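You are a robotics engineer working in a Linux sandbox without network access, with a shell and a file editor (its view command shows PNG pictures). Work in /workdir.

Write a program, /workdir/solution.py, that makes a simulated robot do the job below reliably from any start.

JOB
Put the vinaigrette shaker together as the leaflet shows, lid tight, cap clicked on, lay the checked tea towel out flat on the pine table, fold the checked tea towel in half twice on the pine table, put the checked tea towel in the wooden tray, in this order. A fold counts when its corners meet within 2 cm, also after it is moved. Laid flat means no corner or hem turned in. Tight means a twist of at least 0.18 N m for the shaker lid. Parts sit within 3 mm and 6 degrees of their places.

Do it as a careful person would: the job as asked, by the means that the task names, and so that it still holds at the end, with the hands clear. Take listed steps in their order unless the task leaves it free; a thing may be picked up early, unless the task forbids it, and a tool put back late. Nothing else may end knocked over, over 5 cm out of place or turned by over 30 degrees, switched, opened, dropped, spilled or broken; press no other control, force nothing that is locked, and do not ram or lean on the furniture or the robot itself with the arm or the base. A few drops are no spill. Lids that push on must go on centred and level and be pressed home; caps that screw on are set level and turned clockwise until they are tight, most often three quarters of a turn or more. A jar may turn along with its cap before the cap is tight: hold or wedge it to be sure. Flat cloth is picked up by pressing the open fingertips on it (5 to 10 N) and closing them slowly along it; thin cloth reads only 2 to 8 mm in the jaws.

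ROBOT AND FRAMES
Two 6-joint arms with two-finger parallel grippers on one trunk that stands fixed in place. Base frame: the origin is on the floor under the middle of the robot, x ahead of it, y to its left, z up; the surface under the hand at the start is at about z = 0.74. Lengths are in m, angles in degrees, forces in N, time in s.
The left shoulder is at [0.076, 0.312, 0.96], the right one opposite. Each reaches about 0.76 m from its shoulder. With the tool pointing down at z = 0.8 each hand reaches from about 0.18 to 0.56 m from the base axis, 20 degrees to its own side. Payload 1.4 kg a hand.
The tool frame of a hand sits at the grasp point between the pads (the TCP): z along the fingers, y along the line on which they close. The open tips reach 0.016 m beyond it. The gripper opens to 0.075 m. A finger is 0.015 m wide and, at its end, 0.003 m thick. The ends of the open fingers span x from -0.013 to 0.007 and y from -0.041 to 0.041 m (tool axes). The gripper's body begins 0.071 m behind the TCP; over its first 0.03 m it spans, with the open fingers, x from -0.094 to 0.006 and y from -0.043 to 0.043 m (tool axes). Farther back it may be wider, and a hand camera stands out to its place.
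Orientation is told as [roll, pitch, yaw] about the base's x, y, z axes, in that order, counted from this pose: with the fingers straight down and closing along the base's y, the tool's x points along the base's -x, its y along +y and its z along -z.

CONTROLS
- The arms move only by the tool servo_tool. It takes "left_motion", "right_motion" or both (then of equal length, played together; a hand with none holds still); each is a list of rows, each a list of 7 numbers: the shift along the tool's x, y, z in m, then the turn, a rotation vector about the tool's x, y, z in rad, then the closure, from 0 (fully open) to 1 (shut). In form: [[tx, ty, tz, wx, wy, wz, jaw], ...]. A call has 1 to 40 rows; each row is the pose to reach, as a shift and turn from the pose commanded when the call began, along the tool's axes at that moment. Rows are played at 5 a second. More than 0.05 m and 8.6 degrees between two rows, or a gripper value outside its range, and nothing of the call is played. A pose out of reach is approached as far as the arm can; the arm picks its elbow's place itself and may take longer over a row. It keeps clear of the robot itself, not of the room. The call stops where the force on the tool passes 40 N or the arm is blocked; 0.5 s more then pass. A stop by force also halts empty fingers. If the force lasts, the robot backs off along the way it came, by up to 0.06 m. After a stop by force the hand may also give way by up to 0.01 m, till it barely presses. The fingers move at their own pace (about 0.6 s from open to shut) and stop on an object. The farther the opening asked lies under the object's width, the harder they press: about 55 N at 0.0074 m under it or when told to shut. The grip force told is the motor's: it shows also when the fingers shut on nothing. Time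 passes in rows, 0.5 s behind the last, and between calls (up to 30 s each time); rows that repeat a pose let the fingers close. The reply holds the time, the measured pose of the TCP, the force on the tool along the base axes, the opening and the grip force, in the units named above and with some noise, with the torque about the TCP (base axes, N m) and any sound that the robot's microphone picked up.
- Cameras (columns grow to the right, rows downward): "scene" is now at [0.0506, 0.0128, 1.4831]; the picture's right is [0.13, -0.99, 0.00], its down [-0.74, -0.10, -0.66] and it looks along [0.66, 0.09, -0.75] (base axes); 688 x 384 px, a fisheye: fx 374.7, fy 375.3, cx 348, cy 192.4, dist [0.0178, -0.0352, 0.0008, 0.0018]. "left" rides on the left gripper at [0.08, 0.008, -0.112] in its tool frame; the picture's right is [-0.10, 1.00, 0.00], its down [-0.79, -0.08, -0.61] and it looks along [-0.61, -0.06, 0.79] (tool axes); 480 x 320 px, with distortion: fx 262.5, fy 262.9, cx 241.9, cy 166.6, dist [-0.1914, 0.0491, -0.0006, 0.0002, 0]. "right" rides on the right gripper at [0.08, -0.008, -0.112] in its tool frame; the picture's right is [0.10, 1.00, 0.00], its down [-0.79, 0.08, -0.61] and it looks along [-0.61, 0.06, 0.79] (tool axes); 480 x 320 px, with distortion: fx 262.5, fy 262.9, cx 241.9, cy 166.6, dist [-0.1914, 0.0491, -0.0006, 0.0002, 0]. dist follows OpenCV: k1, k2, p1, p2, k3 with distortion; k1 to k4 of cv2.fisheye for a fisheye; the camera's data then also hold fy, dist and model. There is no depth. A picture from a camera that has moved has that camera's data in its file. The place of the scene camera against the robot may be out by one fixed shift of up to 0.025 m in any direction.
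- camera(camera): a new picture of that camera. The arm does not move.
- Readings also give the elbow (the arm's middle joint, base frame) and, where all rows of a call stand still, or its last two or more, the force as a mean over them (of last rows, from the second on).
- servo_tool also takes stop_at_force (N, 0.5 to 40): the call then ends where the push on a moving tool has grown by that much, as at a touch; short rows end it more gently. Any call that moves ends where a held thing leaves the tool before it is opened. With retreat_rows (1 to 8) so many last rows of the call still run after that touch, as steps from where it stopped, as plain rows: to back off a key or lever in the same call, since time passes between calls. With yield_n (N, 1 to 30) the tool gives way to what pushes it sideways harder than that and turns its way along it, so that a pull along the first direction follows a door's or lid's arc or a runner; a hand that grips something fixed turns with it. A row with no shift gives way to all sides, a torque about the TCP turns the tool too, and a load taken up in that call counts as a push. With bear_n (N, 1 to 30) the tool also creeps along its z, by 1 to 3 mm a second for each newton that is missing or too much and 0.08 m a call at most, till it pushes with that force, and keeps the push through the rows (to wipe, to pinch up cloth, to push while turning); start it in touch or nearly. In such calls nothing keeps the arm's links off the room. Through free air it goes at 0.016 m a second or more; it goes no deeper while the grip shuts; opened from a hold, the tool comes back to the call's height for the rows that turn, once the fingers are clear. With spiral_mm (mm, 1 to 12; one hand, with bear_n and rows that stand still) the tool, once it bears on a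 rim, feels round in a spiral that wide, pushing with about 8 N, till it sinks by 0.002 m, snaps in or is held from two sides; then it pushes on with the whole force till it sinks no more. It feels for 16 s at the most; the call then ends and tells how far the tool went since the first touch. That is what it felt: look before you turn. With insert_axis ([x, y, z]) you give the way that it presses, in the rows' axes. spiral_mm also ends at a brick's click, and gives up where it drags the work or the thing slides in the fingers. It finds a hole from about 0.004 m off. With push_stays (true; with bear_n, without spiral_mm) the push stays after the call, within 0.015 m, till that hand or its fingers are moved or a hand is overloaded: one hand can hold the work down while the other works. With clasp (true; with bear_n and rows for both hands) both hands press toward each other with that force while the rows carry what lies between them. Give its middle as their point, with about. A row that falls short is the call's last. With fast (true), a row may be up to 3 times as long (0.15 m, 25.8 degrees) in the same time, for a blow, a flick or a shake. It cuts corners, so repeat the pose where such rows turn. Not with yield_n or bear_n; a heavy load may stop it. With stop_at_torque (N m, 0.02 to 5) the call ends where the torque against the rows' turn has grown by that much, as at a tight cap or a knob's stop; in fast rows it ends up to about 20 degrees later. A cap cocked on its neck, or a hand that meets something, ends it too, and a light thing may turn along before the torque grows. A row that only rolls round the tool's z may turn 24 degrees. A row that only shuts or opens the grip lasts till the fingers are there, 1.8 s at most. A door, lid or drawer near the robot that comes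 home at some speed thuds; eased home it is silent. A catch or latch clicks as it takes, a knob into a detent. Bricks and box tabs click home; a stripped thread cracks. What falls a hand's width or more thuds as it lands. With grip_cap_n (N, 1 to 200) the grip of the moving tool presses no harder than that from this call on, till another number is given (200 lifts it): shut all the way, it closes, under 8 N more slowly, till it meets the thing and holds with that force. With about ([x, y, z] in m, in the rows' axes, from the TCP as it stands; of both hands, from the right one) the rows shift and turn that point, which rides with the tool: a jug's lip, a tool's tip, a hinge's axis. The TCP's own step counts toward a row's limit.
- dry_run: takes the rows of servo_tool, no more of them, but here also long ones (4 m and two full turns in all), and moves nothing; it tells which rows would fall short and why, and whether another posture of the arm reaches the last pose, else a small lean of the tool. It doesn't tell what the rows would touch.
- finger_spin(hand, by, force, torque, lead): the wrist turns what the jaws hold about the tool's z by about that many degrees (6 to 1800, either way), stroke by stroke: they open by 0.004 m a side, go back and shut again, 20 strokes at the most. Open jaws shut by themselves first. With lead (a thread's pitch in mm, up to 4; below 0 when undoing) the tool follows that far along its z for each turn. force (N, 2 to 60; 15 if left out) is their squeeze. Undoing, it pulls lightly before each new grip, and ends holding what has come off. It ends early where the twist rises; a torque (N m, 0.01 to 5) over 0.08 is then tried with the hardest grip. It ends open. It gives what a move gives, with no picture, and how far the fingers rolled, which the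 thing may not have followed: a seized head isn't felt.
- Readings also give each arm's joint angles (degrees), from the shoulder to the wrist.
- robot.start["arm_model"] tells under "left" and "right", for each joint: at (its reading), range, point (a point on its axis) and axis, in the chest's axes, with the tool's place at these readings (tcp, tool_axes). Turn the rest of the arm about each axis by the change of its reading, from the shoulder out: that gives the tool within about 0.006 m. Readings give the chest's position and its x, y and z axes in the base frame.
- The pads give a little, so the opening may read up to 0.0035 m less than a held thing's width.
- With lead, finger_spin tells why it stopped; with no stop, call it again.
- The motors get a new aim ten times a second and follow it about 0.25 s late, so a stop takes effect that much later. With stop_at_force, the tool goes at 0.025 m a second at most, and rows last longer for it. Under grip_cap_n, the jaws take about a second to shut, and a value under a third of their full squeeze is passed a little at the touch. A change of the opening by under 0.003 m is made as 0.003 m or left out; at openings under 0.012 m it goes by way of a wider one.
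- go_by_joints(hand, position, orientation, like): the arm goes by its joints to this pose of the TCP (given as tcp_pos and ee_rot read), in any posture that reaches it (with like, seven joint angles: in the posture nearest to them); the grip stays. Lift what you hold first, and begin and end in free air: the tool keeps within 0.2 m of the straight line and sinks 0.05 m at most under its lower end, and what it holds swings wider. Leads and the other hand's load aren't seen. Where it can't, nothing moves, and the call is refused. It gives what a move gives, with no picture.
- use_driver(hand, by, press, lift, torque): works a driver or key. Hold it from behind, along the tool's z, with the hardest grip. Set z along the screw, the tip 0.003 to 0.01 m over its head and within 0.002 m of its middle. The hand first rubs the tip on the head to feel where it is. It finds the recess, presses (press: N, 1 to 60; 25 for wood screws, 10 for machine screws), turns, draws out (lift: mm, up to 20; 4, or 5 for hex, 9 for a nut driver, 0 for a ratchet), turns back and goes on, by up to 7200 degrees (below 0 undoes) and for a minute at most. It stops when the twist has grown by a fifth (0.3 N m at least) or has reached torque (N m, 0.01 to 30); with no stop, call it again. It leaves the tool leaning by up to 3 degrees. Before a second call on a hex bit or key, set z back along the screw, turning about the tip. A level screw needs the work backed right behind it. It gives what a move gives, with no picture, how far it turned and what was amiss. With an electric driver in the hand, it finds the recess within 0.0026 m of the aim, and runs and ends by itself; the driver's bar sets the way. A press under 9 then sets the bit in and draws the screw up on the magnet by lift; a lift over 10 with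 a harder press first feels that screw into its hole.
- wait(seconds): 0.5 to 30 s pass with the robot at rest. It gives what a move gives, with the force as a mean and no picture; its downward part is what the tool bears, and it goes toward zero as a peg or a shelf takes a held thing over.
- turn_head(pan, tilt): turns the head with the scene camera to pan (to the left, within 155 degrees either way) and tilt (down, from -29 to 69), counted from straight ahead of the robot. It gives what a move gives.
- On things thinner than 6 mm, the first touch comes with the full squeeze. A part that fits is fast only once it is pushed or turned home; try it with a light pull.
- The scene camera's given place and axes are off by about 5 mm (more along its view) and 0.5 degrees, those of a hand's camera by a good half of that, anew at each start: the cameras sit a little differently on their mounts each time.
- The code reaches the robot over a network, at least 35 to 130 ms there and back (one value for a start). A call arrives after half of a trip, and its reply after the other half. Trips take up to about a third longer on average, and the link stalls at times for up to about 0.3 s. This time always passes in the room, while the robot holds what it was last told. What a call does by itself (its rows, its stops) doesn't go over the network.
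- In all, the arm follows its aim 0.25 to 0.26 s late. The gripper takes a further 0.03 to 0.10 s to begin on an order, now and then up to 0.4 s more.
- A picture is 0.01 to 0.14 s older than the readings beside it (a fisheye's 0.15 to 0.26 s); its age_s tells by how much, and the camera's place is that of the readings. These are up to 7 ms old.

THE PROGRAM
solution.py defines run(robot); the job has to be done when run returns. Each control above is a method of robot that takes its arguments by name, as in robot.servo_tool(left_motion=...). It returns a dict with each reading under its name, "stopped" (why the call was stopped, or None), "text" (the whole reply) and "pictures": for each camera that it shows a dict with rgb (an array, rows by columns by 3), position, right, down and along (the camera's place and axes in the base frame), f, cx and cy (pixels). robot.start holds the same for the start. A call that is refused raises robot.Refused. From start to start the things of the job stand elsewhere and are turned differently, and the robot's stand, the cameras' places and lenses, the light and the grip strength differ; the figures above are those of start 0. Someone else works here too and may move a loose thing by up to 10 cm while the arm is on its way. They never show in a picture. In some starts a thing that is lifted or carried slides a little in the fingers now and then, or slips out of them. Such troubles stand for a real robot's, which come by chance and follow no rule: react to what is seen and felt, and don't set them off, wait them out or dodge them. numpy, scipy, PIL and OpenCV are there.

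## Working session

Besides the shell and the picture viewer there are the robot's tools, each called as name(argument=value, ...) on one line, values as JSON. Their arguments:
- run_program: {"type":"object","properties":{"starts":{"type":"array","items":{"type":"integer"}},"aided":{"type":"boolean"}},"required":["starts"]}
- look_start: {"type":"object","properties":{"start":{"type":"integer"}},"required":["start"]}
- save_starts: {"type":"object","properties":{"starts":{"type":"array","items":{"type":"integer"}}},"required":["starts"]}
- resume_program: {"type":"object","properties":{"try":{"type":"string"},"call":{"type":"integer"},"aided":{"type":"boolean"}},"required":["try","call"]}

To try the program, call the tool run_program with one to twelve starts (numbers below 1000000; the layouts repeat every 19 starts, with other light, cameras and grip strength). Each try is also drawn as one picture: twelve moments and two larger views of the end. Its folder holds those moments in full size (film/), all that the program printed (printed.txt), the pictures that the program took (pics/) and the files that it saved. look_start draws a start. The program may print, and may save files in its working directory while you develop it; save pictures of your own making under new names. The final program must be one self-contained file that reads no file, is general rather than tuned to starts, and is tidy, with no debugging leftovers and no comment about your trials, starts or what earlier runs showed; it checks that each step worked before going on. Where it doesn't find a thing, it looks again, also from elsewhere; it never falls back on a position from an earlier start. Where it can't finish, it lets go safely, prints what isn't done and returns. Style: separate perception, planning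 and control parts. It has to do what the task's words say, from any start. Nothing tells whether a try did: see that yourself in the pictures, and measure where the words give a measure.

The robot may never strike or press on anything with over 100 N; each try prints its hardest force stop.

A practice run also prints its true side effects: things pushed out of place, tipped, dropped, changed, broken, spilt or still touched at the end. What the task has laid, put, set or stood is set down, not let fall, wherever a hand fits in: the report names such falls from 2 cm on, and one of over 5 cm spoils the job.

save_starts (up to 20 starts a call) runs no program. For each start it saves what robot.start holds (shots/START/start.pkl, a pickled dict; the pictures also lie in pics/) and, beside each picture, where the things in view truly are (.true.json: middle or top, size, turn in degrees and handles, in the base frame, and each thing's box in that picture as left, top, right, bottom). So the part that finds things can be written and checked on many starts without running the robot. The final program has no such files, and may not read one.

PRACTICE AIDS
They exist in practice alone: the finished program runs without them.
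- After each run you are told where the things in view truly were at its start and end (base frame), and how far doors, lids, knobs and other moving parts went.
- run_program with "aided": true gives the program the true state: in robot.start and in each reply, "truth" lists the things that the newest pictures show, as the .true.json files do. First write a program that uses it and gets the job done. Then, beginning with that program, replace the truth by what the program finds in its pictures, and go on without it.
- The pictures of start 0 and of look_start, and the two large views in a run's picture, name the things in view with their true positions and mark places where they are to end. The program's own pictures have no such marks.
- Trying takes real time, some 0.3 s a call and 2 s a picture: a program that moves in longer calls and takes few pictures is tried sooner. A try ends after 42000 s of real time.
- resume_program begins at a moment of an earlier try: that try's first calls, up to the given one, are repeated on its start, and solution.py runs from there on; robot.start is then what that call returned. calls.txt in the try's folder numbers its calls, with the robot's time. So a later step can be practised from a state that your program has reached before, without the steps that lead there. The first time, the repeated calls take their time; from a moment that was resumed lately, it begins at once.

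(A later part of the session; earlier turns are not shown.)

View /workdir/view/a.png

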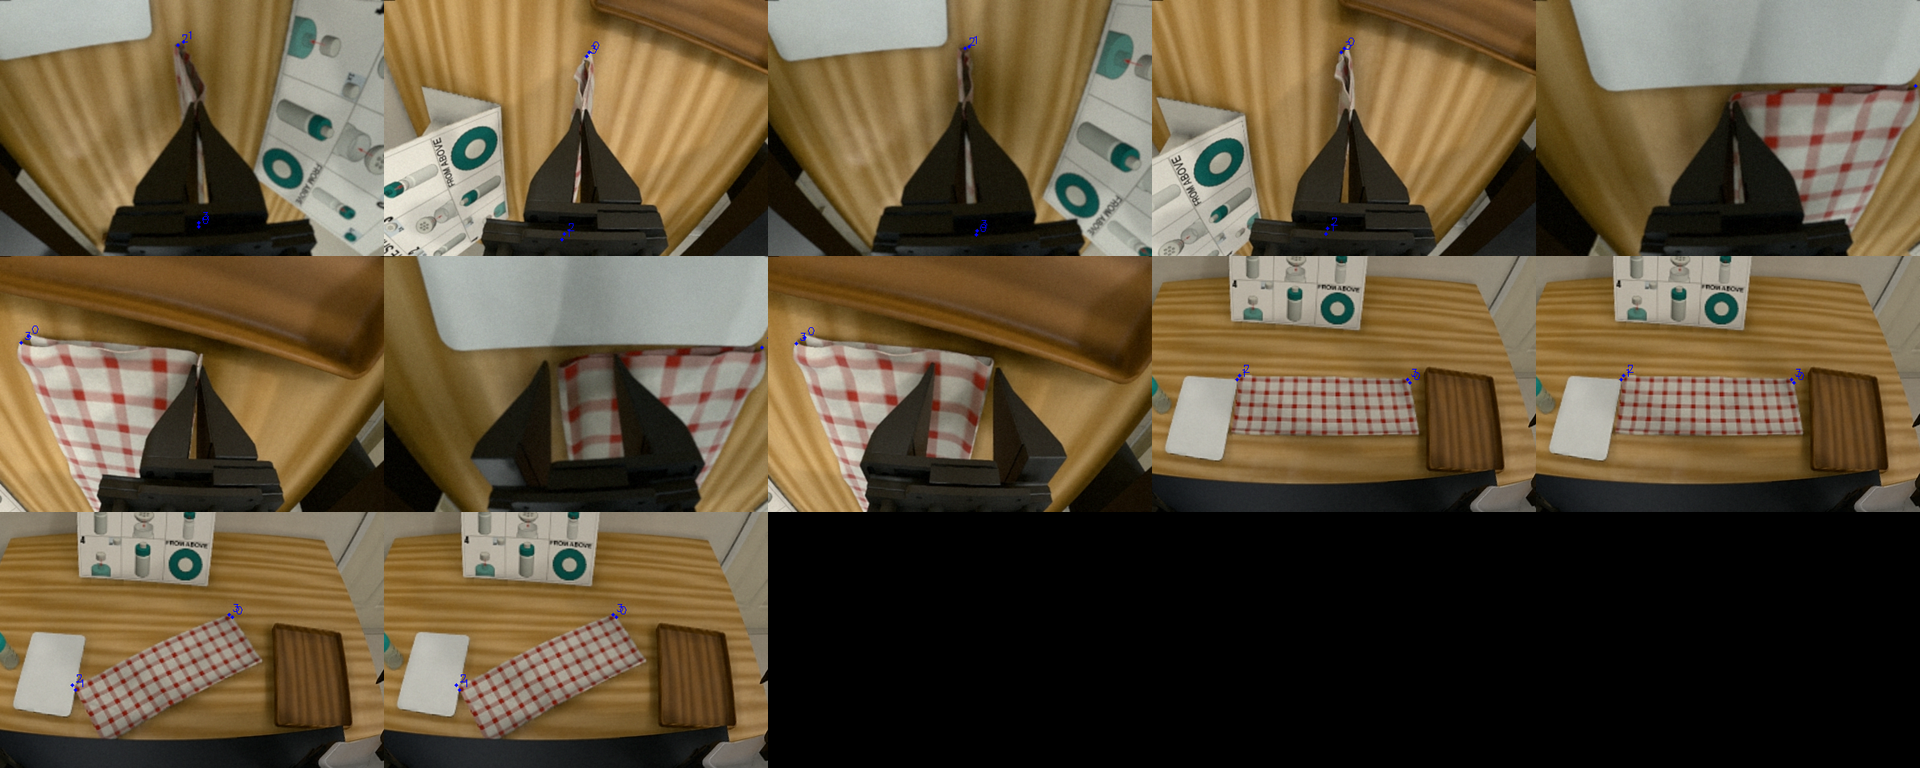

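```bash
cd /workdir/dev; cat >> xp.py <<'EOF'
def swivel(job,S,centre,yaw,reach=0.13,force=7):
    rig=job.rig; poses={a:job.plan(a,S.at(0,reach*a.side),[(0,S.yaw)],0.05) for a in rig.arms}
    rig.follow({a:[overhead(a,p),p.raised(0.02)] for a,p in poses.items()},gap=0.05,hold=0); press(job,poses,force); c=S.at(0,0)
    st={a:station_of(a) for a in rig.arms}
    for k in (1/3,2/3,1):
        turn=rotation(UP*(yaw-S.yaw)*k)
        job.carry({a:[Station(c+turn@(s.point-c)+(vec(centre,TABLE)-c)*k,s.yaw+(yaw-S.yaw)*k,s.lean)] for a,s in st.items()},pace=0.012,push={a:a.load-UP*np.clip(force-a.force[2],-2,4) for a in poses},free=False)
        trace([np.round(a.force,1) for a in poses],[mm(fingertips(a)-a.target.to_base(TIPS)) for a in poses])
    job.carry({a:[replace(station_of(a),point=at_height(station_of(a).point,0.81))] for a in poses},pace=0.015,hold=0); job.withdraw()
EOF
./mk.sh xp.py 087_start62 fold1 'swivel(job,sheet(job),(0.375,-0.03),44); away(job,"turned"); foldY(job,extra=0.01,bias=0.012,slack=-0.004)'
```

```text
resume 087_start62 call 418
```

resume_program(try="087_start62", call=418, aided=true)

```text
start 62: the program ran to its end; ended at 971 s after 45 calls; force stops 0; side effects: none; picture: runs/089_start62/film.png
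truly, at the start (base frame, m): vinaigrette shaker middle [0.567, 0.199, 0.767], turned 81.0 degrees; strainer insert middle [0.406, 0.342, 0.754], turned -126.0 degrees; shaker lid middle [0.308, 0.396, 0.764], turned -136.0 degrees; spout cap middle [0.326, 0.236, 0.755], turned -21.0 degrees; checked tea towel middle [0.373, -0.029, 0.764], its own corners [[0.402, -0.084, 0.741], [0.246, 0.004, 0.741], [0.295, -0.092, 0.743], [0.57, -0.007, 0.741]], 16% lying open; pine table top [0.535, -0.05, 0.74], turned -90.0 degrees; linen tray top [0.336, -0.437, 0.745], turned -99.0 degrees; prep board middle [0.36, 0.296, 0.743], turned -94.0 degrees
truly, at the end (base frame, m): vinaigrette shaker middle [0.387, 0.424, 0.8], turned 4.0 degrees; shaker lid middle [0.387, 0.424, 0.862], turned 98.0 degrees; spout cap middle [0.387, 0.424, 0.878], turned 9.0 degrees; checked tea towel middle [0.386, -0.101, 0.749], its own corners [[0.513, -0.097, 0.741], [0.448, -0.177, 0.743], [0.468, 0.009, 0.741], [0.509, 0.008, 0.741]], 29% lying open; pine table top [0.535, -0.05, 0.74], turned -90.0 degrees; linen tray top [0.336, -0.437, 0.745], turned -99.0 degrees; wooden tray middle [0.336, -0.437, 0.755], turned -99.0 degrees; prep board middle [0.36, 0.296, 0.743], turned -94.0 degrees
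[430] turned c1-c0 [-268, 409, 4] c2-c3 [-261, 403, 7] c3-c0 [6, 11, 0] max 489 489 open 0.5 top 0.757
[463] fold2 c1-c0 [-65, -80, 2] c2-c3 [-41, 1, 0] c3-c0 [-4, 105, 0] max 195 195 open 0.29 top 0.782
real 249 calls 463
```

```bash
cd /workdir/dev; ./t.sh 089_start62; python3 v9.py 089_start62:421:530 5 0.8 s
```

```text
[419] sheet [183, 505] -0.5 [393, -45, 740]
[423] pressed [([-14, -5, 1], (8.1)), ([-5, 9, 8], (7.4))]
[423] carry 0.091 [(5, 5, 14, 0), (4, 4, 14, 0)]
[424] [array([ 3.8, -1.4,  3.7]), array([-3.3, -1.2,  2.6])] [[-3, -8, -1], [0, 10, 3]]
[424] carry 0.085 [(7, 7, 29, 0), (6, 6, 29, 0)]
[425] [array([ 3.8, -0.6,  7.1]), array([-3.9, -2.9,  7.9])] [[5, -7, -1], [-11, 4, 3]]
[425] carry 0.07 [(8, 8, 44, 0), (8, 8, 44, 0)]
[426] [array([3.8, 0. , 7.5]), array([-4.6, -3.4,  6.5])] [[8, -5, 0], [-10, 5, 3]]
[426] carry 0.073 [(8, 7, 44, 0), (9, 9, 44, 0)]
[430] turned c1-c0 [-268, 409, 4] c2-c3 [-261, 403, 7] c3-c0 [6, 11, 0] max 489 489 open 0.5 top 0.757
[430] checkpoint turned
[431] sheet [183, 507] 33.9 [383, -30, 740]
[440] pressed [([1, 1, -1], (7.4)), ([1, 3, 6], (9.2))]
[440] level left [(0.3, -12)] 7.4
[440] level right [(0.33, -6)] 9.2
[442] miss left [[-2, 12, 3, 8, 1], [5, -1, 5, 1]]
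[443] miss right [[3, -7], [5, -1, 3]]
[444] [0.002, 0.0026]
[444] checkpoint held2
[444] carry 0.039 [(8, 8, 34, 0), (35, 35, 34, 0)]
[445] carry 0.035 [(18, 18, 34, 0), (42, 42, 34, 0)]
[446] carry 0.036 [(40, 40, 87, 0), (45, 45, 90, 0)]
[449] hang [[527, -110, 1], [485, -161, 1], [513, 13, 42], [516, -16, 43]] [([1, 4, -3], {}), ([5, 1, 1], {})]
[449] [[519, 29, 261], [527, -124, 265]]
[449] carry 0.129 [(41, 41, 89, 0), (41, 41, 90, 0)]
[452] down [[535, -101, 1], [475, -171, 4], [504, 12, 9], [502, -17, 10]] [([5, 3, -2], {}), ([8, 0, 0], {})]
[452] carry 0.046 [(41, 21, 78, 0), (37, 33, 90, 0)]
[455] landed [[511, -96, 1], [448, -177, 4], [467, 8, 1], [510, 7, 1]] [([-1, -3, -1], {}), ([3, -1, 1], {})]
[455] c1-c0 [-63, -81, 3] c2-c3 [-43, 1, 0] c3-c0 [-1, 103, 0] max 194 194 open 0.29 top 0.781
[459] opened [[513, -97, 1], [448, -177, 3], [469, 7, 1], [509, 7, 1]] [([8, -11, 5], {}), ([15, 1, 6], {})]
[463] fold2 c1-c0 [-65, -80, 2] c2-c3 [-41, 1, 0] c3-c0 [-4, 105, 0] max 195 195 open 0.29 top 0.782
[463] checkpoint fold2
[430, 431, 433, 434, 442, 443, 448, 449, 451, 452, 454, 455, 458, 459, 463]
```

View /workdir/view/a.png

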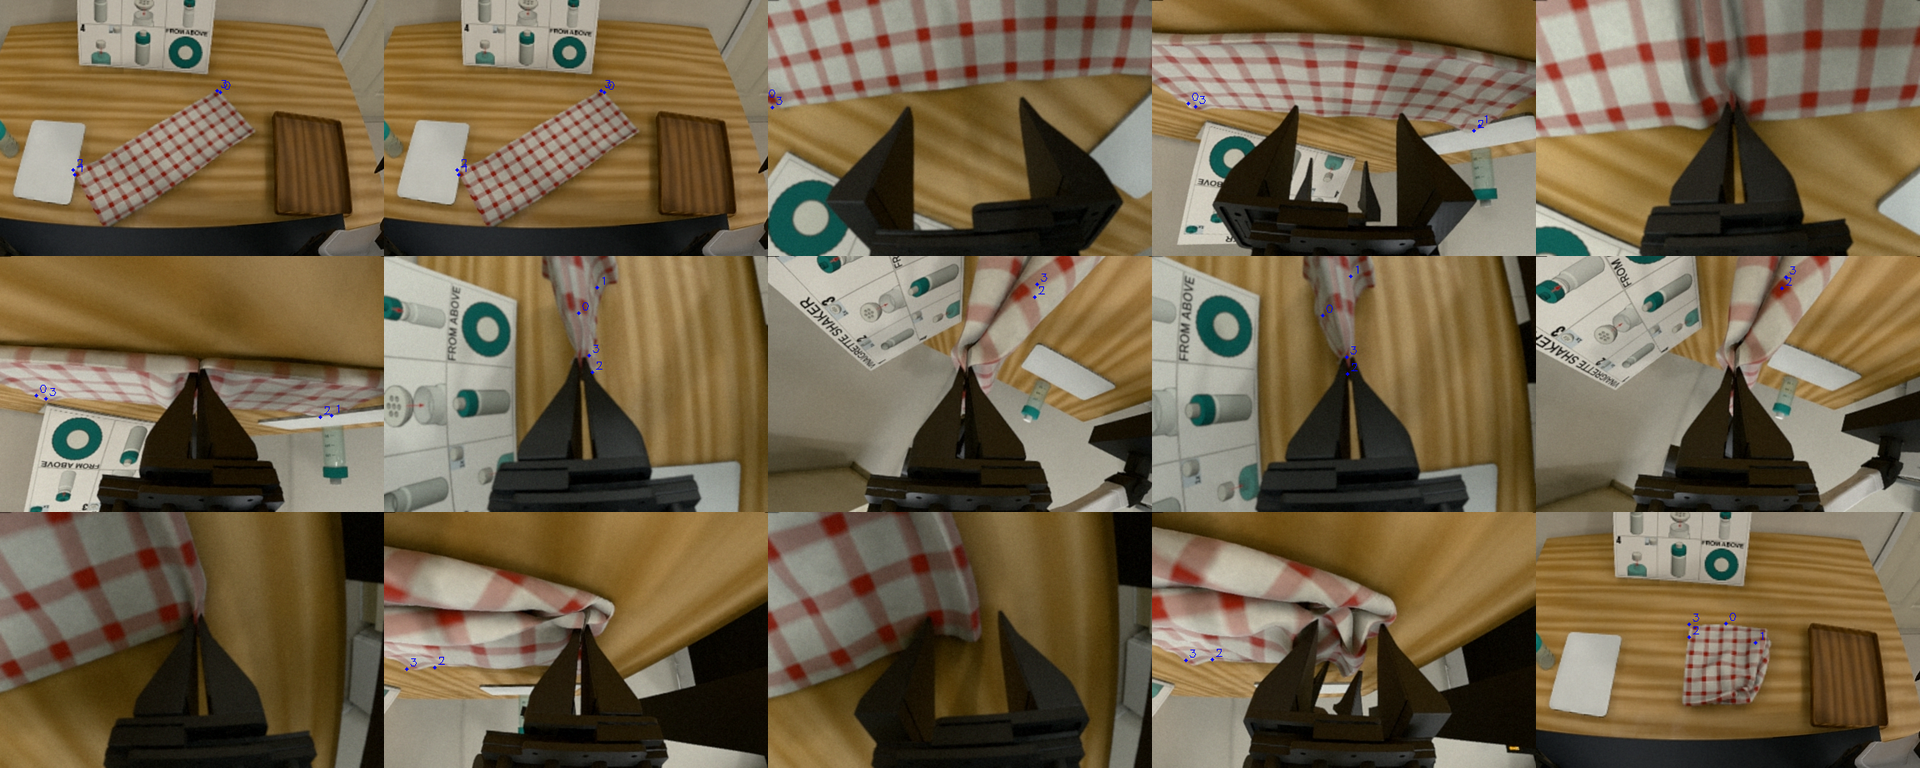

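```bash
cd /workdir/runs; for r in 078 072 070 061 054 060 058 064; do echo == $r; grep -E "pinched|^\[[0-9]+\] \[0\.0" ${r}_start62/trace.txt | cut -c1-140 | tail -3; done; cd ../dev; python3 z.py 089_start62:442+443+448+449 2 1.0
```

```text
== 078
[430] [0.0028]
== 072
== 070
== 061
== 054
== 060
== 058
== 064
```

View /workdir/view/a.png

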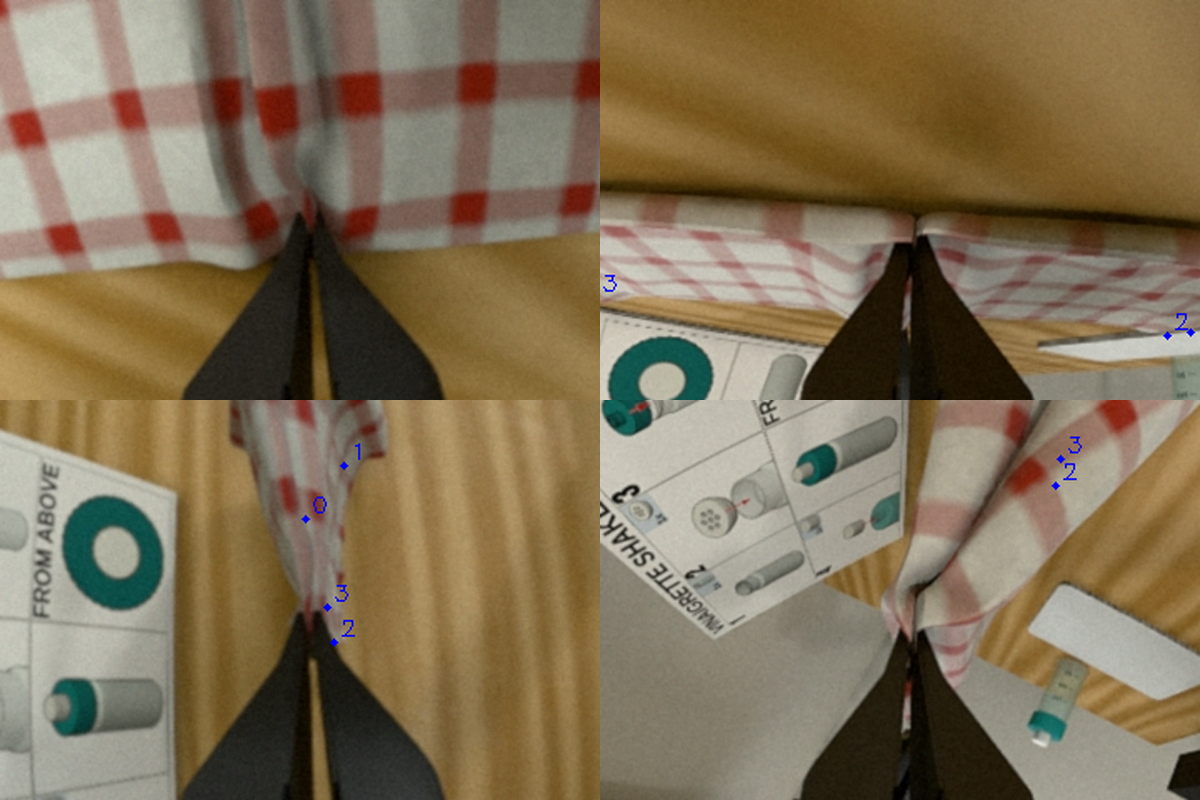

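```bash
cd /workdir/dev; cat env.py; grep -n "def awkwardness" -A32 src/30_planning.py; grep -n "def arm_gap" -A10 src/30_planning.py; grep -n "class Room" -A32 src/30_planning.py; grep -n "def overhead" -A14 src/30_planning.py;  grep -n "def tool_axes" -A8 src/*.py; cat fk.py
```

```text
import sys; sys.path.insert(0,'/workdir/dev')
import build, mont, glob, json
open('/tmp/sol_dev.py','w').write(build.source(True)); sys.path.insert(0,'/tmp')
from sol_dev import *
import sol_dev
def show(ims,cols=2,scale=1.0,out='/workdir/view/a.png'): mont.mont([np.ascontiguousarray(i) for i in ims],out,cols,scale)
175:def awkwardness(arm, pose, room, gap, rise=0.04):
176-    """The cost of a pose that is come at from above; infinite where it can't be used."""
177-    poses = (pose, pose.raised(rise))
178-    margin = min(arm.margin(each) for each in poses)
179-    clearance = min(room.clearance(each, gap) for each in poses) if margin > 3 else 0
180-    if clearance < 0.005:
181-        return math.inf
182-    q = arm.joints_for(pose)
183-    spare = body_gap(arm, q)
184-    if spare < -0.004:
185-        return math.inf
186-    return 3 * max(1 - margin / 15, 0) + 4 * max(1 - clearance / 0.02, 0) + 6 * max(1 - spare / 0.03, 0) + abs(q[5]) / 120
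187-
188-
189-def best(options):
190-    """The choice of the cheapest (cost, choice), or None if none can be used."""
191-    cost, choice = min(options, key=lambda option: option[0], default=(math.inf, None))
192-    return choice if cost < math.inf else None
193-
194-
195-def spun(pose, angle):
196-    return Pose(pose.p, pose.R @ rotation(UP * angle))
197-
198-
199-def plan_grasp(arm, part, room):
200-    """The tool's pose for taking a part that stands or leans, or None."""
201-    options, gap = [], gap_for(part.kind)
202-    for lean, spin in itertools.product((0, -10, 10, -20, 20, 30), range(0, 360, 15)):
203-        tips = Pose(UP * (GRASPS[part.kind].height - 0.01), tool_axes(0, lean))
204-        pose = spun(part.pose, spin).then(tips.backed(0.01))
205-        options.append((awkwardness(arm, pose, room, gap) + abs(lean) / 8 + 8 * abs(pose.R[2, 1]), pose))
206-    return best(options)
207-
82:def arm_gap(arms, poses):
83-    """The room between the two arms at {arm: Pose}; an arm that is not named stays where it is."""
84-    postures = {arm: arm.joints_for(poses[arm]) if arm in poses else arm.goal for arm in arms}
85-    balls = [arm.chain.balls(q) for arm, q in postures.items()]
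86-    hands = [arm.chain.forward(q).to_base(BODY_POINTS[::3]) for arm, q in postures.items()]
87-    return min(ball_gaps(*balls).min(),
88-               cKDTree(hands[0]).query(hands[1], distance_upper_bound=0.1)[0].min())
89-
90-
91-def leant_into_reach(arm, pose, margin=5, about=None):
92-    """The pose, leant about its TCP or another point no more than it takes for the arm to reach it; or None."""
39:class Room:
40-    """What a gripper has to keep clear of."""
41-
42-    def __init__(self, layout, parts, heap=True):
43-        heights = layout.heights * (layout.heights > BOARD_HEIGHT)
44-        if heap:
45-            depth = WORKTOP.cell * ndimage.distance_transform_edt(layout.heap)
46-            heights = np.maximum(heights, np.minimum(2 * depth, 0.075))
47-        self.layout = layout
48-        points = np.vstack([WORKTOP.points(TABLE + heights)[heights > 0]] + [part.surface() for part in parts])
49-        self.tree, self.plan = cKDTree(points), cKDTree(points[:, :2])
50-
51-    def distance(self, points):
52-        """How far the nearest of the points is from anything but the table, up to 3 cm."""
53-        return min(self.tree.query(points, distance_upper_bound=0.03)[0].min(), platform_gaps(points).min(), 0.03)
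54-
55-    def clearance(self, pose, gap):
56-        """The same for a gripper. Its fingertips may come near the table, the rest of it not."""
57-        local = gripper_points(gap)
58-        points = pose.to_base(local)
59-        over = points[:, 2] - TABLE - BOARD_HEIGHT * (self.layout.board.distance(points) < 0)
60-        return min(self.distance(points), (over + 0.008 * (local[:, 2] > -0.01)).min())
61-
62-    def elbow_room(self, places):
63-        """The level distance of places from the nearest thing."""
64-        return self.plan.query(np.asarray(places)[..., :2])[0]
65-
66-
67-def body_gaps(balls):
68-    """How much room an arm's balls have before the robot keeps them from its own platform and trunk."""
69-    x, y, z = balls.T
70-    beyond = np.array([[x - 0.181, z - 0.854], [x, abs(y) - 0.2]])
71-    return np.linalg.norm(np.maximum(beyond, 0), axis=1).min(0) - Chain.RADII
111:def overhead(arm, pose, height=OVERHEAD):
112-    """The pose, raised to a height at which the hand passes over everything."""
113-    raised = Pose(at_height(pose.p, max(pose.p[2], height)), pose.R)
114-    return leant_into_reach(arm, raised) or reaching(arm, raised.p)
115-
116-
117-def parking(arm):
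118-    return Pose(vec(0.2, 0.5 * arm.side, 1.0), tool_axes(40 * arm.side, 10))
119-
120-
121-def board_viewpoints(arm, board):
122-    """Poses, high over the parts, from which a hand's camera sees the board in varied ways."""
123-    x, y = board.centre
124-    if arm.side > 0:
125-        places = [(0.24, y + 0.02, 0.94, 0), (x - 0.02, y + 0.09, 0.94, -80), (0.44, y - 0.02, 0.95, -110),
src/10_geometry.py:91:def tool_axes(yaw, lean=0.0, toward=None):
src/10_geometry.py-92-    """Fingers down, turned by yaw, then their tips leant toward a bearing (yaw if none)."""
src/10_geometry.py-93-    side = np.cross(heading(yaw if toward is None else toward), UP)
src/10_geometry.py-94-    return rotation(side * lean) @ rotation(UP * yaw) @ FINGERS_DOWN
src/10_geometry.py-95-
src/10_geometry.py-96-
src/10_geometry.py-97-@dataclass
src/10_geometry.py-98-class Pose:
src/10_geometry.py-99-    p: np.ndarray
from fake import *
src=open('/tmp/x.py').read(); exec(src)
rig=FakeRig(sys.argv[1],sys.argv[2]); layout,parts,spread=rig.extra; job=Folder(rig,layout,parts.values()); job.parts=parts; rig.room=job.room
n=rig.L['states'][sys.argv[2]][0]; rig.view=[v for v in rig.L['views'] if v.fisheye and v.call<=n+1][-1]; sol_dev.TRUTH.update(rig.view.truth)
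resume=lambda r: job
if len(sys.argv)>3: exec(sys.argv[3])
import time; t0=time.time(); body(None); print(time.time()-t0,[l[10:] for l in sol_dev.LOG["lines"] if "carry" in l]); print("rows",rig.rows)
```

```bash
cd /workdir/dev; cat fake.py; cat > /tmp/k.py <<'EOF'
from fake import *
rig=FakeRig('089_start62','turned'); layout,parts,_=rig.extra; room=Room(layout,parts.values(),heap=False); L,R=rig.arms
for yaw in (30,40,50):
  for x in (0.34,0.37,0.40):
    for y in (-0.06,0.0):
      c=vec(x,y,TABLE); n=heading(yaw); spots={L:c+n*0.065,R:c-n*0.075}; out=[]
      for sides in ((180,0),(0,0)):
        op={a:[(p,pose,cost) for p in range(-40,41,8) for pose in [tips_at(spots[a],tool_axes(yaw+s,p))] if (cost:=awkwardness(a,pose,room,0.056)+(p/24)**2)<math.inf] for a,s in zip((L,R),sides)}
        r=None
        for a,b in sorted(itertools.product(op[L],op[R]),key=lambda z:z[0][2]+z[1][2]):
            g=arm_gap(rig.arms,{L:a[1],R:b[1]})
            if g>0.033: r=(a[0],b[0],round(a[2]+b[2],1),round(g,3)); break
        out.append(r or (len(op[L]),len(op[R])))
      print(yaw,x,y,out)
EOF
python3 - < /tmp/k.py
```

```text
"""A kinematic stand-in that replays one scene picture, to catch plain errors in motion code."""
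from env import *
class FakeRig(Rig):
    def __init__(s,run,cp='cal'):
        s.L=load_log(run); st=unplain(pickle.loads(s.L['states'][cp][1])); s.arms,s.scene_error,s.extra=st; s.left,s.right=s.arms; s.sounds=[]; s.rows=0; sol_dev.RIG[0]=s; s.views=[]; s.room=None; s.worst=1
    def _servo(s,arms,motions,options):
        s.rows+=len(next(iter(motions.values())))
        for a in arms: a.q=a.goal.copy(); a.opening=max(a.gap,0.002); a.force=-a.load*1.2
        return False
    def play(s,tracks,**o):
        if s.room:
            for a,steps in tracks.items():
                for st in steps:
                    P=a.chain.true_pose(st.q,a.errors); c=s.room.distance(P.to_base(gripper_points(st.gap)))
                    if c<0.008: print('  close',a.name,P.p,round(c,3))
        return Rig.play(s,tracks,**o)
    def look(s,arm=None): return s.view
def guard_play(s,tracks,**o):
    n=len(next(iter(tracks.values()))); g=[arm_gap(s.arms,{a:a.chain.true_pose(tracks[a][k].q,a.errors) for a in tracks}) for k in range(n)]; b=[body_gap(a,st.q) for a in tracks for st in tracks[a]]
    if min(g)<0.028 or min(b)<0.003: print('  guard',round(min(g),3),np.argmin(g),n,round(min(b),3),[tracks[a][-1] and a.chain.forward(tracks[a][-1].q).p for a in tracks])
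    return _play(s,tracks,**o)
_play=FakeRig.play; FakeRig.play=guard_play
30 0.34 -0.06 [(10, 5), (8, 5)]
30 0.34 0.0 [(9, 5), (10, 5)]
30 0.37 -0.06 [(9, 7), (7, 7)]
30 0.37 0.0 [(8, 6), (8, 6)]
30 0.4 -0.06 [(7, 8), (5, 8)]
30 0.4 0.0 [(16, 40, np.float64(14.2), np.float64(0.045)), (-8, 40, np.float64(12.4), np.float64(0.036))]
40 0.34 -0.06 [(40, 16, np.float64(15.6), np.float64(0.049)), (-40, 16, np.float64(15.9), np.float64(0.038))]
40 0.34 0.0 [(10, 6), (-40, 16, np.float64(15.1), np.float64(0.039))]
40 0.37 -0.06 [(24, 24, np.float64(9.5), np.float64(0.034)), (-16, 32, np.float64(11.2), np.float64(0.043))]
40 0.37 0.0 [(24, 24, np.float64(10.1), np.float64(0.034)), (-16, 32, np.float64(10.8), np.float64(0.043))]
40 0.4 -0.06 [(16, 40, np.float64(9.4), np.float64(0.046)), (6, 8)]
40 0.4 0.0 [(24, 24, np.float64(9.0), np.float64(0.034)), (-16, 32, np.float64(7.8), np.float64(0.043))]
50 0.34 -0.06 [(32, 16, np.float64(9.0), np.float64(0.035)), (-40, 16, np.float64(10.1), np.float64(0.044))]
50 0.34 0.0 [(40, 16, np.float64(10.1), np.float64(0.053)), (-40, 16, np.float64(9.7), np.float64(0.042))]
50 0.37 -0.06 [(24, 24, np.float64(7.7), np.float64(0.035)), (-24, 24, np.float64(7.7), np.float64(0.038))]
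50 0.37 0.0 [(24, 24, np.float64(7.7), np.float64(0.036)), (-24, 24, np.float64(7.6), np.float64(0.035))]
50 0.4 -0.06 [(24, 24, np.float64(7.7), np.float64(0.035)), (-16, 32, np.float64(7.9), np.float64(0.046))]
50 0.4 0.0 [(24, 24, np.float64(7.7), np.float64(0.036)), (-24, 24, np.float64(7.6), np.float64(0.036))]
```

```bash
cd /workdir/dev; cat > /tmp/k.py <<'EOF'
from fake import *
for run,cp,call,yaw in (('087_start62','fold1',380,0),('087_start62','fold1',419,0),('089_start62','turned',431,40)):
    rig=FakeRig(run,cp); layout,parts,_=rig.extra
    v=[v for v in rig.L['views'] if v.call==call][0]; cl=Cloth(v,layout); S=Sheet(cl,yaw); c=np.array(v.truth['checked tea towel']['own_corners'])
    print(mm(S.size),[mm(S.weave.spot(p)-S.middle) for p in c],[mm(norm(c[i]-c[i-1])) for i in range(4)])
    w=S.weave.weft-S.middle; print(mm(np.unique(w[:,0].round(3))),mm(np.unique(w[:,1].round(3))))
    A=np.linalg.lstsq(np.c_[S.weave.weft,np.ones(len(w))],S.weave.points,rcond=None)[0]; print(norm(A[:2]))
import glob
for f in sorted(glob.glob('/workdir/shots/*/pics/*scene.true.json'))[:1]: print(open(f).read()[:1500])
EOF
python3 - < /tmp/k.py; sed -n 1,69p src/23_layout.py
```

```text
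[365, 502] [[-180, -248], [-170, 255], [183, 254], [174, -248]] [336, 483, 343, 495]
[-154, -114, -74, -34, 6, 46, 86, 126, 166] [-234, -194, -154, -114, -74, -34, 6, 46, 86, 126, 166, 206, 246]
[0.956 0.964]
[182, 505] [[72, -254], [72, 255], [90, 248], [84, -248]] [13, 498, 19, 486]
[-84, -44, -4, 36, 76] [-235, -195, -155, -115, -75, -35, 5, 45, 85, 125, 165, 205, 245]
[0.963 0.983]
[183, 507] [[73, -254], [77, 251], [91, 248], [85, -248]] [13, 489, 14, 480]
[-83, -43, -3, 37, 77] [-236, -196, -156, -116, -76, -36, 4, 44, 84, 124, 164, 204, 244]
[0.965 0.971]
{"time_s": 0.0, "things": [{"name": "vinaigrette shaker", "centre": [0.379, 0.209, 0.807], "size": [0.056, 0.056, 0.12], "yaw": 16.0, "tilt": 0, "foot_top_z": [0.747, 0.867], "box": [257, 258, 292, 307]}, {"name": "strainer insert", "centre": [0.478, 0.251, 0.754], "size": [0.049, 0.049, 0.014], "yaw": 120.0, "tilt": 22, "foot_top_z": [0.734, 0.773], "box": [261, 246, 282, 263]}, {"name": "shaker lid", "centre": [0.338, 0.304, 0.766], "size": [0.059, 0.059, 0.038], "yaw": -9.0, "tilt": 0, "foot_top_z": [0.747, 0.785], "box": [217, 288, 249, 319]}, {"name": "spout cap", "centre": [0.278, 0.161, 0.753], "size": [0.027, 0.027, 0.017], "yaw": -159.0, "tilt": 23, "foot_top_z": [0.738, 0.768], "box": [283, 333, 298, 348]}, {"name": "checked tea towel", "centre": [0.366, -0.056, 0.764], "corners": [[0.241, -0.029, 0.741], [0.28, -0.111, 0.742], [0.547, -0.044, 0.758], [0.552, 0.005, 0.744]], "top_z": 0.83, "own_corners": [[0.399, -0.111, 0.741], [0.241, -0.029, 0.741], [0.31, -0.112, 0.751], [0.552, -0.01, 0.741]], "lies_open": 0.16, "box": [368, 240, 436, 372]}, {"name": "pine table", "top": [0.535, -0.1, 0.74], "size": [1.29, 0.79], "yaw": -90.0}, {"name": "linen tray", "top": [0.347, -0.467, 0.745], "size": [0.223, 0.293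], "yaw": -91.0}, {"name": "prep board", "centre": [0.355, 0.25, 0.743], "size": [0.17, 0.24, 0.007], "yaw": -92.0, "tilt": 0, "foot_top_z": [0.74, 0.747], "box": [203, 251, 309, 362]}, {"name": "wooden tray", "centre": [0.347, -0.467, 0.755], "size": [0.235, 0.30


def largest_piece(mask, weight=None):
    labels, count = ndimage.label(mask)
    if not count:
        return mask
    return labels == 1 + np.argmax(ndimage.sum(mask if weight is None else weight, labels, range(1, count + 1)))


def convex_hull(mask):
    hull = np.zeros(mask.shape, np.uint8)
    if mask.any():
        cv2.fillConvexPoly(hull, cv2.convexHull(cv2.findNonZero(mask.astype(np.uint8))), 1)
    return hull > 0


def towel_mask(view, grid, white_ground, board=None, z=TABLE + 0.002):
    """The cells that the towel covers.

    Over `white_ground` only its red tells it from the rest; over the cells of the `board`, its warmer white too.
    """
    colours, reach = Colours(view), round(0.016 / grid.cell)
    lit = view.from_above((colours.brightness > 0.2).astype(np.float32), grid, z) > 0.9
    cloth, red, blue = (view.from_above(cue, grid, z) for cue in (colours.cloth, colours.red, colours.blue))
    checks = lit & (cloth > 0.55) & (red > 0.075)
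    body = grown(grown(checks, reach), -reach)
    body = largest_piece(grown(grown(body, -1), 1))
    if board is not None and (board & lit & ~grown(body, reach)).sum() > 50 and body.any():
        levels = np.median(blue[board & lit & ~grown(body, reach)]), np.percentile(blue[body], 90)
        white_ground = white_ground & ~(board & (blue < np.mean(levels)) & (levels[0] > levels[1] + 0.07))
    mask = body | lit & (cloth > 0.55) & (red > -0.06) & grown(body, 2 * reach) & ~white_ground
    return ndimage.binary_fill_holes(largest_piece(grown(grown(mask, -2), 2) | body, body))


class Layout:
    """What stays put on the table, as maps on the WORKTOP grid."""

    def __init__(self, view, board, tray):
        self.board, self.tray = board, tray
        colours, points = Colours(view), WORKTOP.points(TABLE)
        cloth = view.from_above(colours.cloth, WORKTOP)
        lit = view.from_above(colours.brightness, WORKTOP) > 0.35
        pine = grown(grown(lit & (cloth < 0.45), -3), 3)
        rows = pine[(points[:, 0, 0] > 0.2) & (points[:, 0, 0] < 0.6)].mean(0) > 0.15
        self.table = convex_hull(np.tile(rows, (len(points), 1)))
        on_board = board.distance(points) < 0.008
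        towel = towel_mask(view, WORKTOP, on_board | (points[..., 0] > 0.6))
        paper = grown(grown(lit & (cloth > 0.7) & self.table & (points[..., 0] > 0.56) & ~grown(towel, 1), -9), 9)
        self.leaflet = convex_hull(largest_piece(paper)) if paper.sum() > 300 else points[..., 0] > 0.62
        self.leaflet = convex_hull(self.leaflet | np.roll(self.leaflet, 2, 0) & (points[..., 0] > 0.6))
        self.heap = towel_mask(view, WORKTOP, np.ones(WORKTOP.shape, bool))
        self.bare = self.table & ~self.leaflet & (tray.distance(points) > 0)
        self.bare[[0, -1]] = self.bare[:, [0, -1]] = False
        self.heights = np.maximum.reduce([
            BOARD_HEIGHT * (board.distance(points) < 0),
            TRAY_HEIGHT * (abs(tray.distance(points) + 0.003) < 0.008),
            np.minimum(3.2 * WORKTOP.cell * ndimage.distance_transform_edt(self.leaflet) + 0.03, 0.27) * self.leaflet])

    @staticmethod
    def at(points, image):
        """The values of a WORKTOP map under these points."""
        cells = np.moveaxis(WORKTOP.cells(points), -1, 0)
        return ndimage.map_coordinates(image.astype(np.float32), cells, order=0, mode="nearest")

    def towel(self, view, grid):
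        points = grid.points(0)
        edge = self.board.distance(points)
        white = (edge < 0.005) | (self.at(points, grown(self.leaflet, 1) | ~self.table) > 0)
        return towel_mask(view, grid, white, edge < -0.004)
```

```bash
cd /workdir/dev; cat >> xp.py <<'EOF'
def plan_pair(arms,spots,line,room,gap):
    options={}
    for arm,spot in spots.items():
        yaw=bearing(sum(spots.values())/2-spot); yaw=line+wrap(yaw-line,180)*0+(0 if abs(wrap(yaw-line))<90 else 180)
        poses=[(pitch,tips_at(spot,tool_axes(yaw,pitch))) for pitch in range(-24,45,4)]
        options[arm]=[(cost,pose) for pitch,pose in poses if (cost:=awkwardness(arm,pose,room,gap)+(pitch/24)**2)<math.inf]
    for picks in sorted(itertools.product(*options.values()),key=lambda picks:sum(c for c,_ in picks)):
        poses=dict(zip(options,(p for _,p in picks)))
        if arm_gap(arms,poses)>0.033: return poses
    raise Trouble('no room for both hands')
def lay2(job,short,centre,way,turn=0,floor=0.008,back=10,taut=0.004,pull=4,slant=0.5,end=0.004,pace=0.012):
    rig=job.rig; L,R=rig.arms; starts={a:station_of(a) for a in rig.arms}; d=at_height(starts[L].point-starts[R].point,0); half=rotation(UP*turn)@unit(d)*(norm(d)+taut)/2
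    job.carry({a:[replace(s,point=at_height(s.point,TABLE+0.03)+unit(d)*a.side*taut/2)] for a,s in starts.items()},hold=0,pace=0.008,push={a:unit(d)*a.side*pull for a in rig.arms})
    top=short+0.03
    job.carry({a:[replace(s,point=at_height(s.point,TABLE+top)+unit(d)*a.side*taut/2)] for a,s in starts.items()},hold=0,push={a:a.load for a in rig.arms})
    st=lambda a,ahead,h,b=0: Station(vec(centre,TABLE)+half*a.side+way*ahead+UP*(h+job.sag[a]),starts[a].yaw+turn,rotation(UP*turn)@starts[a].lean-way*b)
    push={a:unit(half)*a.side*pull for a in rig.arms}
    job.carry({a:[st(a,-0.03*slant,top)] for a in rig.arms},hold=8,push=push); spy('hang',L,R); trace([mm(fingertips(a)-(0,0,TABLE)-UP*job.sag[a]) for a in rig.arms])
    way_=[(0.014*slant,short-0.014)]+[(short+end-draping(h,0.006)-0.012*h/short,h) for h in np.arange(short-0.04,0.025,-0.025)]+[(short+end,floor)]
    job.carry({a:[st(a,x,h,back*(1-h/short)) for x,h in way_] for a in rig.arms},pace=pace,push=push); spy('landed',L,R); trace(*gaps())
    rig.relax(L,R); job.release(L,R); job.withdraw()
def swivel(job,S,centre,yaw,reach=0.13,force=7):
    rig=job.rig; poses={a:job.plan(a,S.at(0,reach*a.side),[(0,S.yaw)],0.05) for a in rig.arms}
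    rig.follow({a:[overhead(a,p),p.raised(0.02)] for a,p in poses.items()},gap=0.05,hold=0); press(job,poses,force); c=S.at(0,0)
    st={a:replace(station_of(a),point=at_height(fingertips(a),station_of(a).point[2])) for a in rig.arms}
    for k in (0.1,0.4,0.7,1):
        turn=rotation(UP*(yaw-S.yaw)*k); goals={a:Station(c+turn@(s.point-c)+(vec(centre,TABLE)-c)*k,s.yaw+(yaw-S.yaw)*k,s.lean) for a,s in st.items()}
        job.carry({a:[g] for a,g in goals.items()},pace=0.012,push={a:UP*(a.load[2]-np.clip(force-a.force[2],-2,4))+3.5*unit(at_height(goals[a].point-fingertips(a),0)) for a in poses},free=False)
        trace([np.round(a.force,1) for a in poses],[mm(fingertips(a)-a.target.to_base(TIPS)) for a in poses])
    job.carry({a:[replace(station_of(a),point=at_height(station_of(a).point,0.81))] for a in poses},pace=0.015,hold=0); job.withdraw()
def foldM(job,d=0.008,inset=0.012,far=0.48,gap=0.056,force=9,**o):
    L,R=job.rig.arms; S=sheet(job); w,l=S.size
    ridge2(job,S,{L:S.at(d,l/2-inset),R:S.at(d,-l/2+inset)},0,gap,force)
    cp(job,'held1',(0.14,S.yaw,list(job.sag.values())))
    lay2(job,0.485*w-0.028,vec(far,S.at(0,0)[1]),heading(180),-S.yaw,**o); away(job,'fold1')
def foldY(job,d=0.0,insets=(0.022,0.014),far=0.51,gap=0.056,force=9,**o):
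    L,R=job.rig.arms; S=sheet(job,40); w,l=S.size
    ridge2(job,S,{L:S.at(w/2-insets[0],d),R:S.at(-w/2+insets[1],d)},1,gap,force)
    cp(job,'held2',(0.14,S.yaw,list(job.sag.values())))
    lay2(job,0.49*l-0.028,vec(far,-0.05),heading(180),90-S.yaw,**o); away(job,'fold2')
EOF
./mk.sh xp.py 030_start62 laid 'foldM(job); swivel(job,sheet(job),(0.38,-0.03),44); away(job,"turned"); foldY(job)'
```

```text
resume 030_start62 call 379
```

resume_program(try="030_start62", call=379, aided=true)

```text
start 62: the program ran to its end; ended at 949 s after 78 calls; force stops 0; side effects: none; picture: runs/090_start62/film.png
truly, at the start (base frame, m): vinaigrette shaker middle [0.567, 0.199, 0.767], turned 81.0 degrees; strainer insert middle [0.406, 0.342, 0.754], turned -126.0 degrees; shaker lid middle [0.308, 0.396, 0.764], turned -136.0 degrees; spout cap middle [0.326, 0.236, 0.755], turned -21.0 degrees; checked tea towel middle [0.373, -0.029, 0.764], its own corners [[0.402, -0.084, 0.741], [0.246, 0.004, 0.741], [0.295, -0.092, 0.743], [0.57, -0.007, 0.741]], 16% lying open; pine table top [0.535, -0.05, 0.74], turned -90.0 degrees; linen tray top [0.336, -0.437, 0.745], turned -99.0 degrees; prep board middle [0.36, 0.296, 0.743], turned -94.0 degrees
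truly, at the end (base frame, m): vinaigrette shaker middle [0.387, 0.424, 0.8], turned 4.0 degrees; shaker lid middle [0.387, 0.424, 0.862], turned 98.0 degrees; spout cap middle [0.387, 0.424, 0.878], turned 9.0 degrees; checked tea towel middle [0.391, -0.049, 0.745], its own corners [[0.527, 0.031, 0.742], [0.491, 0.018, 0.741], [0.486, 0.042, 0.741], [0.507, 0.037, 0.741]], 26% lying open; pine table top [0.535, -0.05, 0.74], turned -90.0 degrees; linen tray top [0.336, -0.437, 0.745], turned -99.0 degrees; wooden tray middle [0.336, -0.437, 0.755], turned -99.0 degrees; prep board middle [0.36, 0.296, 0.743], turned -94.0 degrees
[413] fold1 c1-c0 [-2, 495, 9] c2-c3 [11, 486, 7] c3-c0 [-11, 8, 3] max 495 495 open 0.51 top 0.755
[425] turned c1-c0 [-292, 385, 9] c2-c3 [-277, 385, 7] c3-c0 [-13, -1, 3] max 483 483 open 0.5 top 0.757
[457] fold2 c1-c0 [-36, -13, -1] c2-c3 [-21, 5, 0] c3-c0 [-20, 6, -1] max 42 42 open 0.26 top 0.77
real 415 calls 457
```

```bash
cd /workdir/dev; ./t.sh 090_start62 | grep -v -E "level|miss|checkp"; python3 v9.py 090_start62:400:530 5 0.8 s
```

```text
[380] sheet [365, 502] -1.3 [414, -44, 740]
[390] pressed [([-3, 1, -2], (7.5)), ([-5, 2, 7], (10.8))]
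[393]    > stopped in row 7 (left hand): the held thing left the tool; the commanded pose is now the measured one
[397] [0.002, 0.0024]
[397] carry 0.245 [(1, 1, -92, 0), (2, 2, 89, 0)]
[398] carry 0.247 [(4, 4, -92, 0), (2, 2, 89, 0)]
[399] carry 0.255 [(8, 8, -90, 0), (8, 8, 90, 0)]
[402] hang [[481, -294, 17], [507, 202, 27], [499, 202, 41], [490, -286, 37]] [([9, 8, 6], {}), ([-5, -10, -1], {})]
[402] [[506, 198, 185], [487, -288, 178]]
[402] carry 0.23 [(6, 4, -90, 0), (6, 3, 90, 0)]
[405] landed [[473, -291, 1], [470, 205, 12], [472, 203, 12], [462, -283, 4]] [([-1, 13, 6], {}), ([-7, -6, 0], {})]
[405] c1-c0 [-3, 496, 11] c2-c3 [10, 486, 8] c3-c0 [-11, 8, 3] max 496 496 open 0.46 top 0.767
[409] opened [[473, -293, 1], [471, 202, 10], [473, 201, 11], [462, -285, 4]] [([17, -3, 9], {}), ([-2, 2, 0], {})]
[413] fold1 c1-c0 [-2, 495, 9] c2-c3 [11, 486, 7] c3-c0 [-11, 8, 3] max 495 495 open 0.51 top 0.755
[414] sheet [185, 502] -0 [384, -44, 740]
[417] pressed [([-13, -5, 1], (6.1)), ([-4, -1, 7], (6.9))]
[417] carry 0.091 [(2, 2, 4, 0), (1, 1, 4, 0)]
[418] [array([ 3.6, -1. ,  3.6]), array([-2.6, -0.9,  1.1])] [[-17, -7, -1], [26, 6, 5]]
[418] carry 0.088 [(5, 5, 18, 0), (4, 4, 18, 0)]
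[419] [array([ 4.2, -1.2,  5.4]), array([-3.7, -1.6,  4.2])] [[-18, -1, 1], [17, 10, 4]]
[419] carry 0.083 [(6, 6, 31, 0), (6, 6, 31, 0)]
[420] [array([3.5, 0.7, 6.2]), array([-5.1, -1.5,  8. ])] [[-14, -8, 1], [6, 4, 4]]
[420] carry 0.07 [(6, 6, 44, 0), (8, 8, 44, 0)]
[421] [array([ 3.2, -0.1,  6.3]), array([-4.5, -3. ,  8. ])] [[-11, -7, 1], [5, 10, 4]]
[421] carry 0.073 [(5, 5, 44, 0), (10, 10, 44, 0)]
[425] turned c1-c0 [-292, 385, 9] c2-c3 [-277, 385, 7] c3-c0 [-13, -1, 3] max 483 483 open 0.5 top 0.757
[426] sheet [185, 505] 36.8 [370, -37, 740]
[435] pressed [([2, -1, 1], (8.6)), ([1, 1, 7], (15.2))]
[441] [0.0036, 0.0022]
[441] carry 0.036 [(26, 26, -143, 0), (25, 25, 37, 0)]
[442] carry 0.031 [(28, 28, -144, 0), (28, 28, 37, 0)]
[443] carry 0.023 [(37, 37, -90, 0), (33, 33, 90, 0)]
[446] hang [[546, 19, 18], [513, 26, 16], [514, 35, 26], [543, 28, 41]] [([0, 3, 2], {}), ([1, 0, -3], {})]
[446] [[525, 21, 251], [527, -118, 247]]
[446] carry 0.03 [(33, 24, -90, 0), (29, 20, 90, 0)]
[449] landed [[527, 32, 2], [491, 18, 1], [486, 42, 1], [508, 38, 1]] [([8, -5, -1], {}), ([2, -7, -2], {})]
[449] c1-c0 [-36, -14, -1] c2-c3 [-22, 4, 0] c3-c0 [-19, 6, -1] max 42 42 open 0.25 top 0.765
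[453] opened [[527, 31, 2], [491, 18, 1], [486, 42, 1], [507, 37, 1]] [([6, -10, 0], {}), ([2, -3, 0], {})]
[457] fold2 c1-c0 [-36, -13, -1] c2-c3 [-21, 5, 0] c3-c0 [-20, 6, -1] max 42 42 open 0.26 top 0.77
[401, 402, 404, 405, 408, 409, 413, 414, 425, 426, 428, 429, 439, 440, 445, 446, 448, 449, 452, 453, 457]
```

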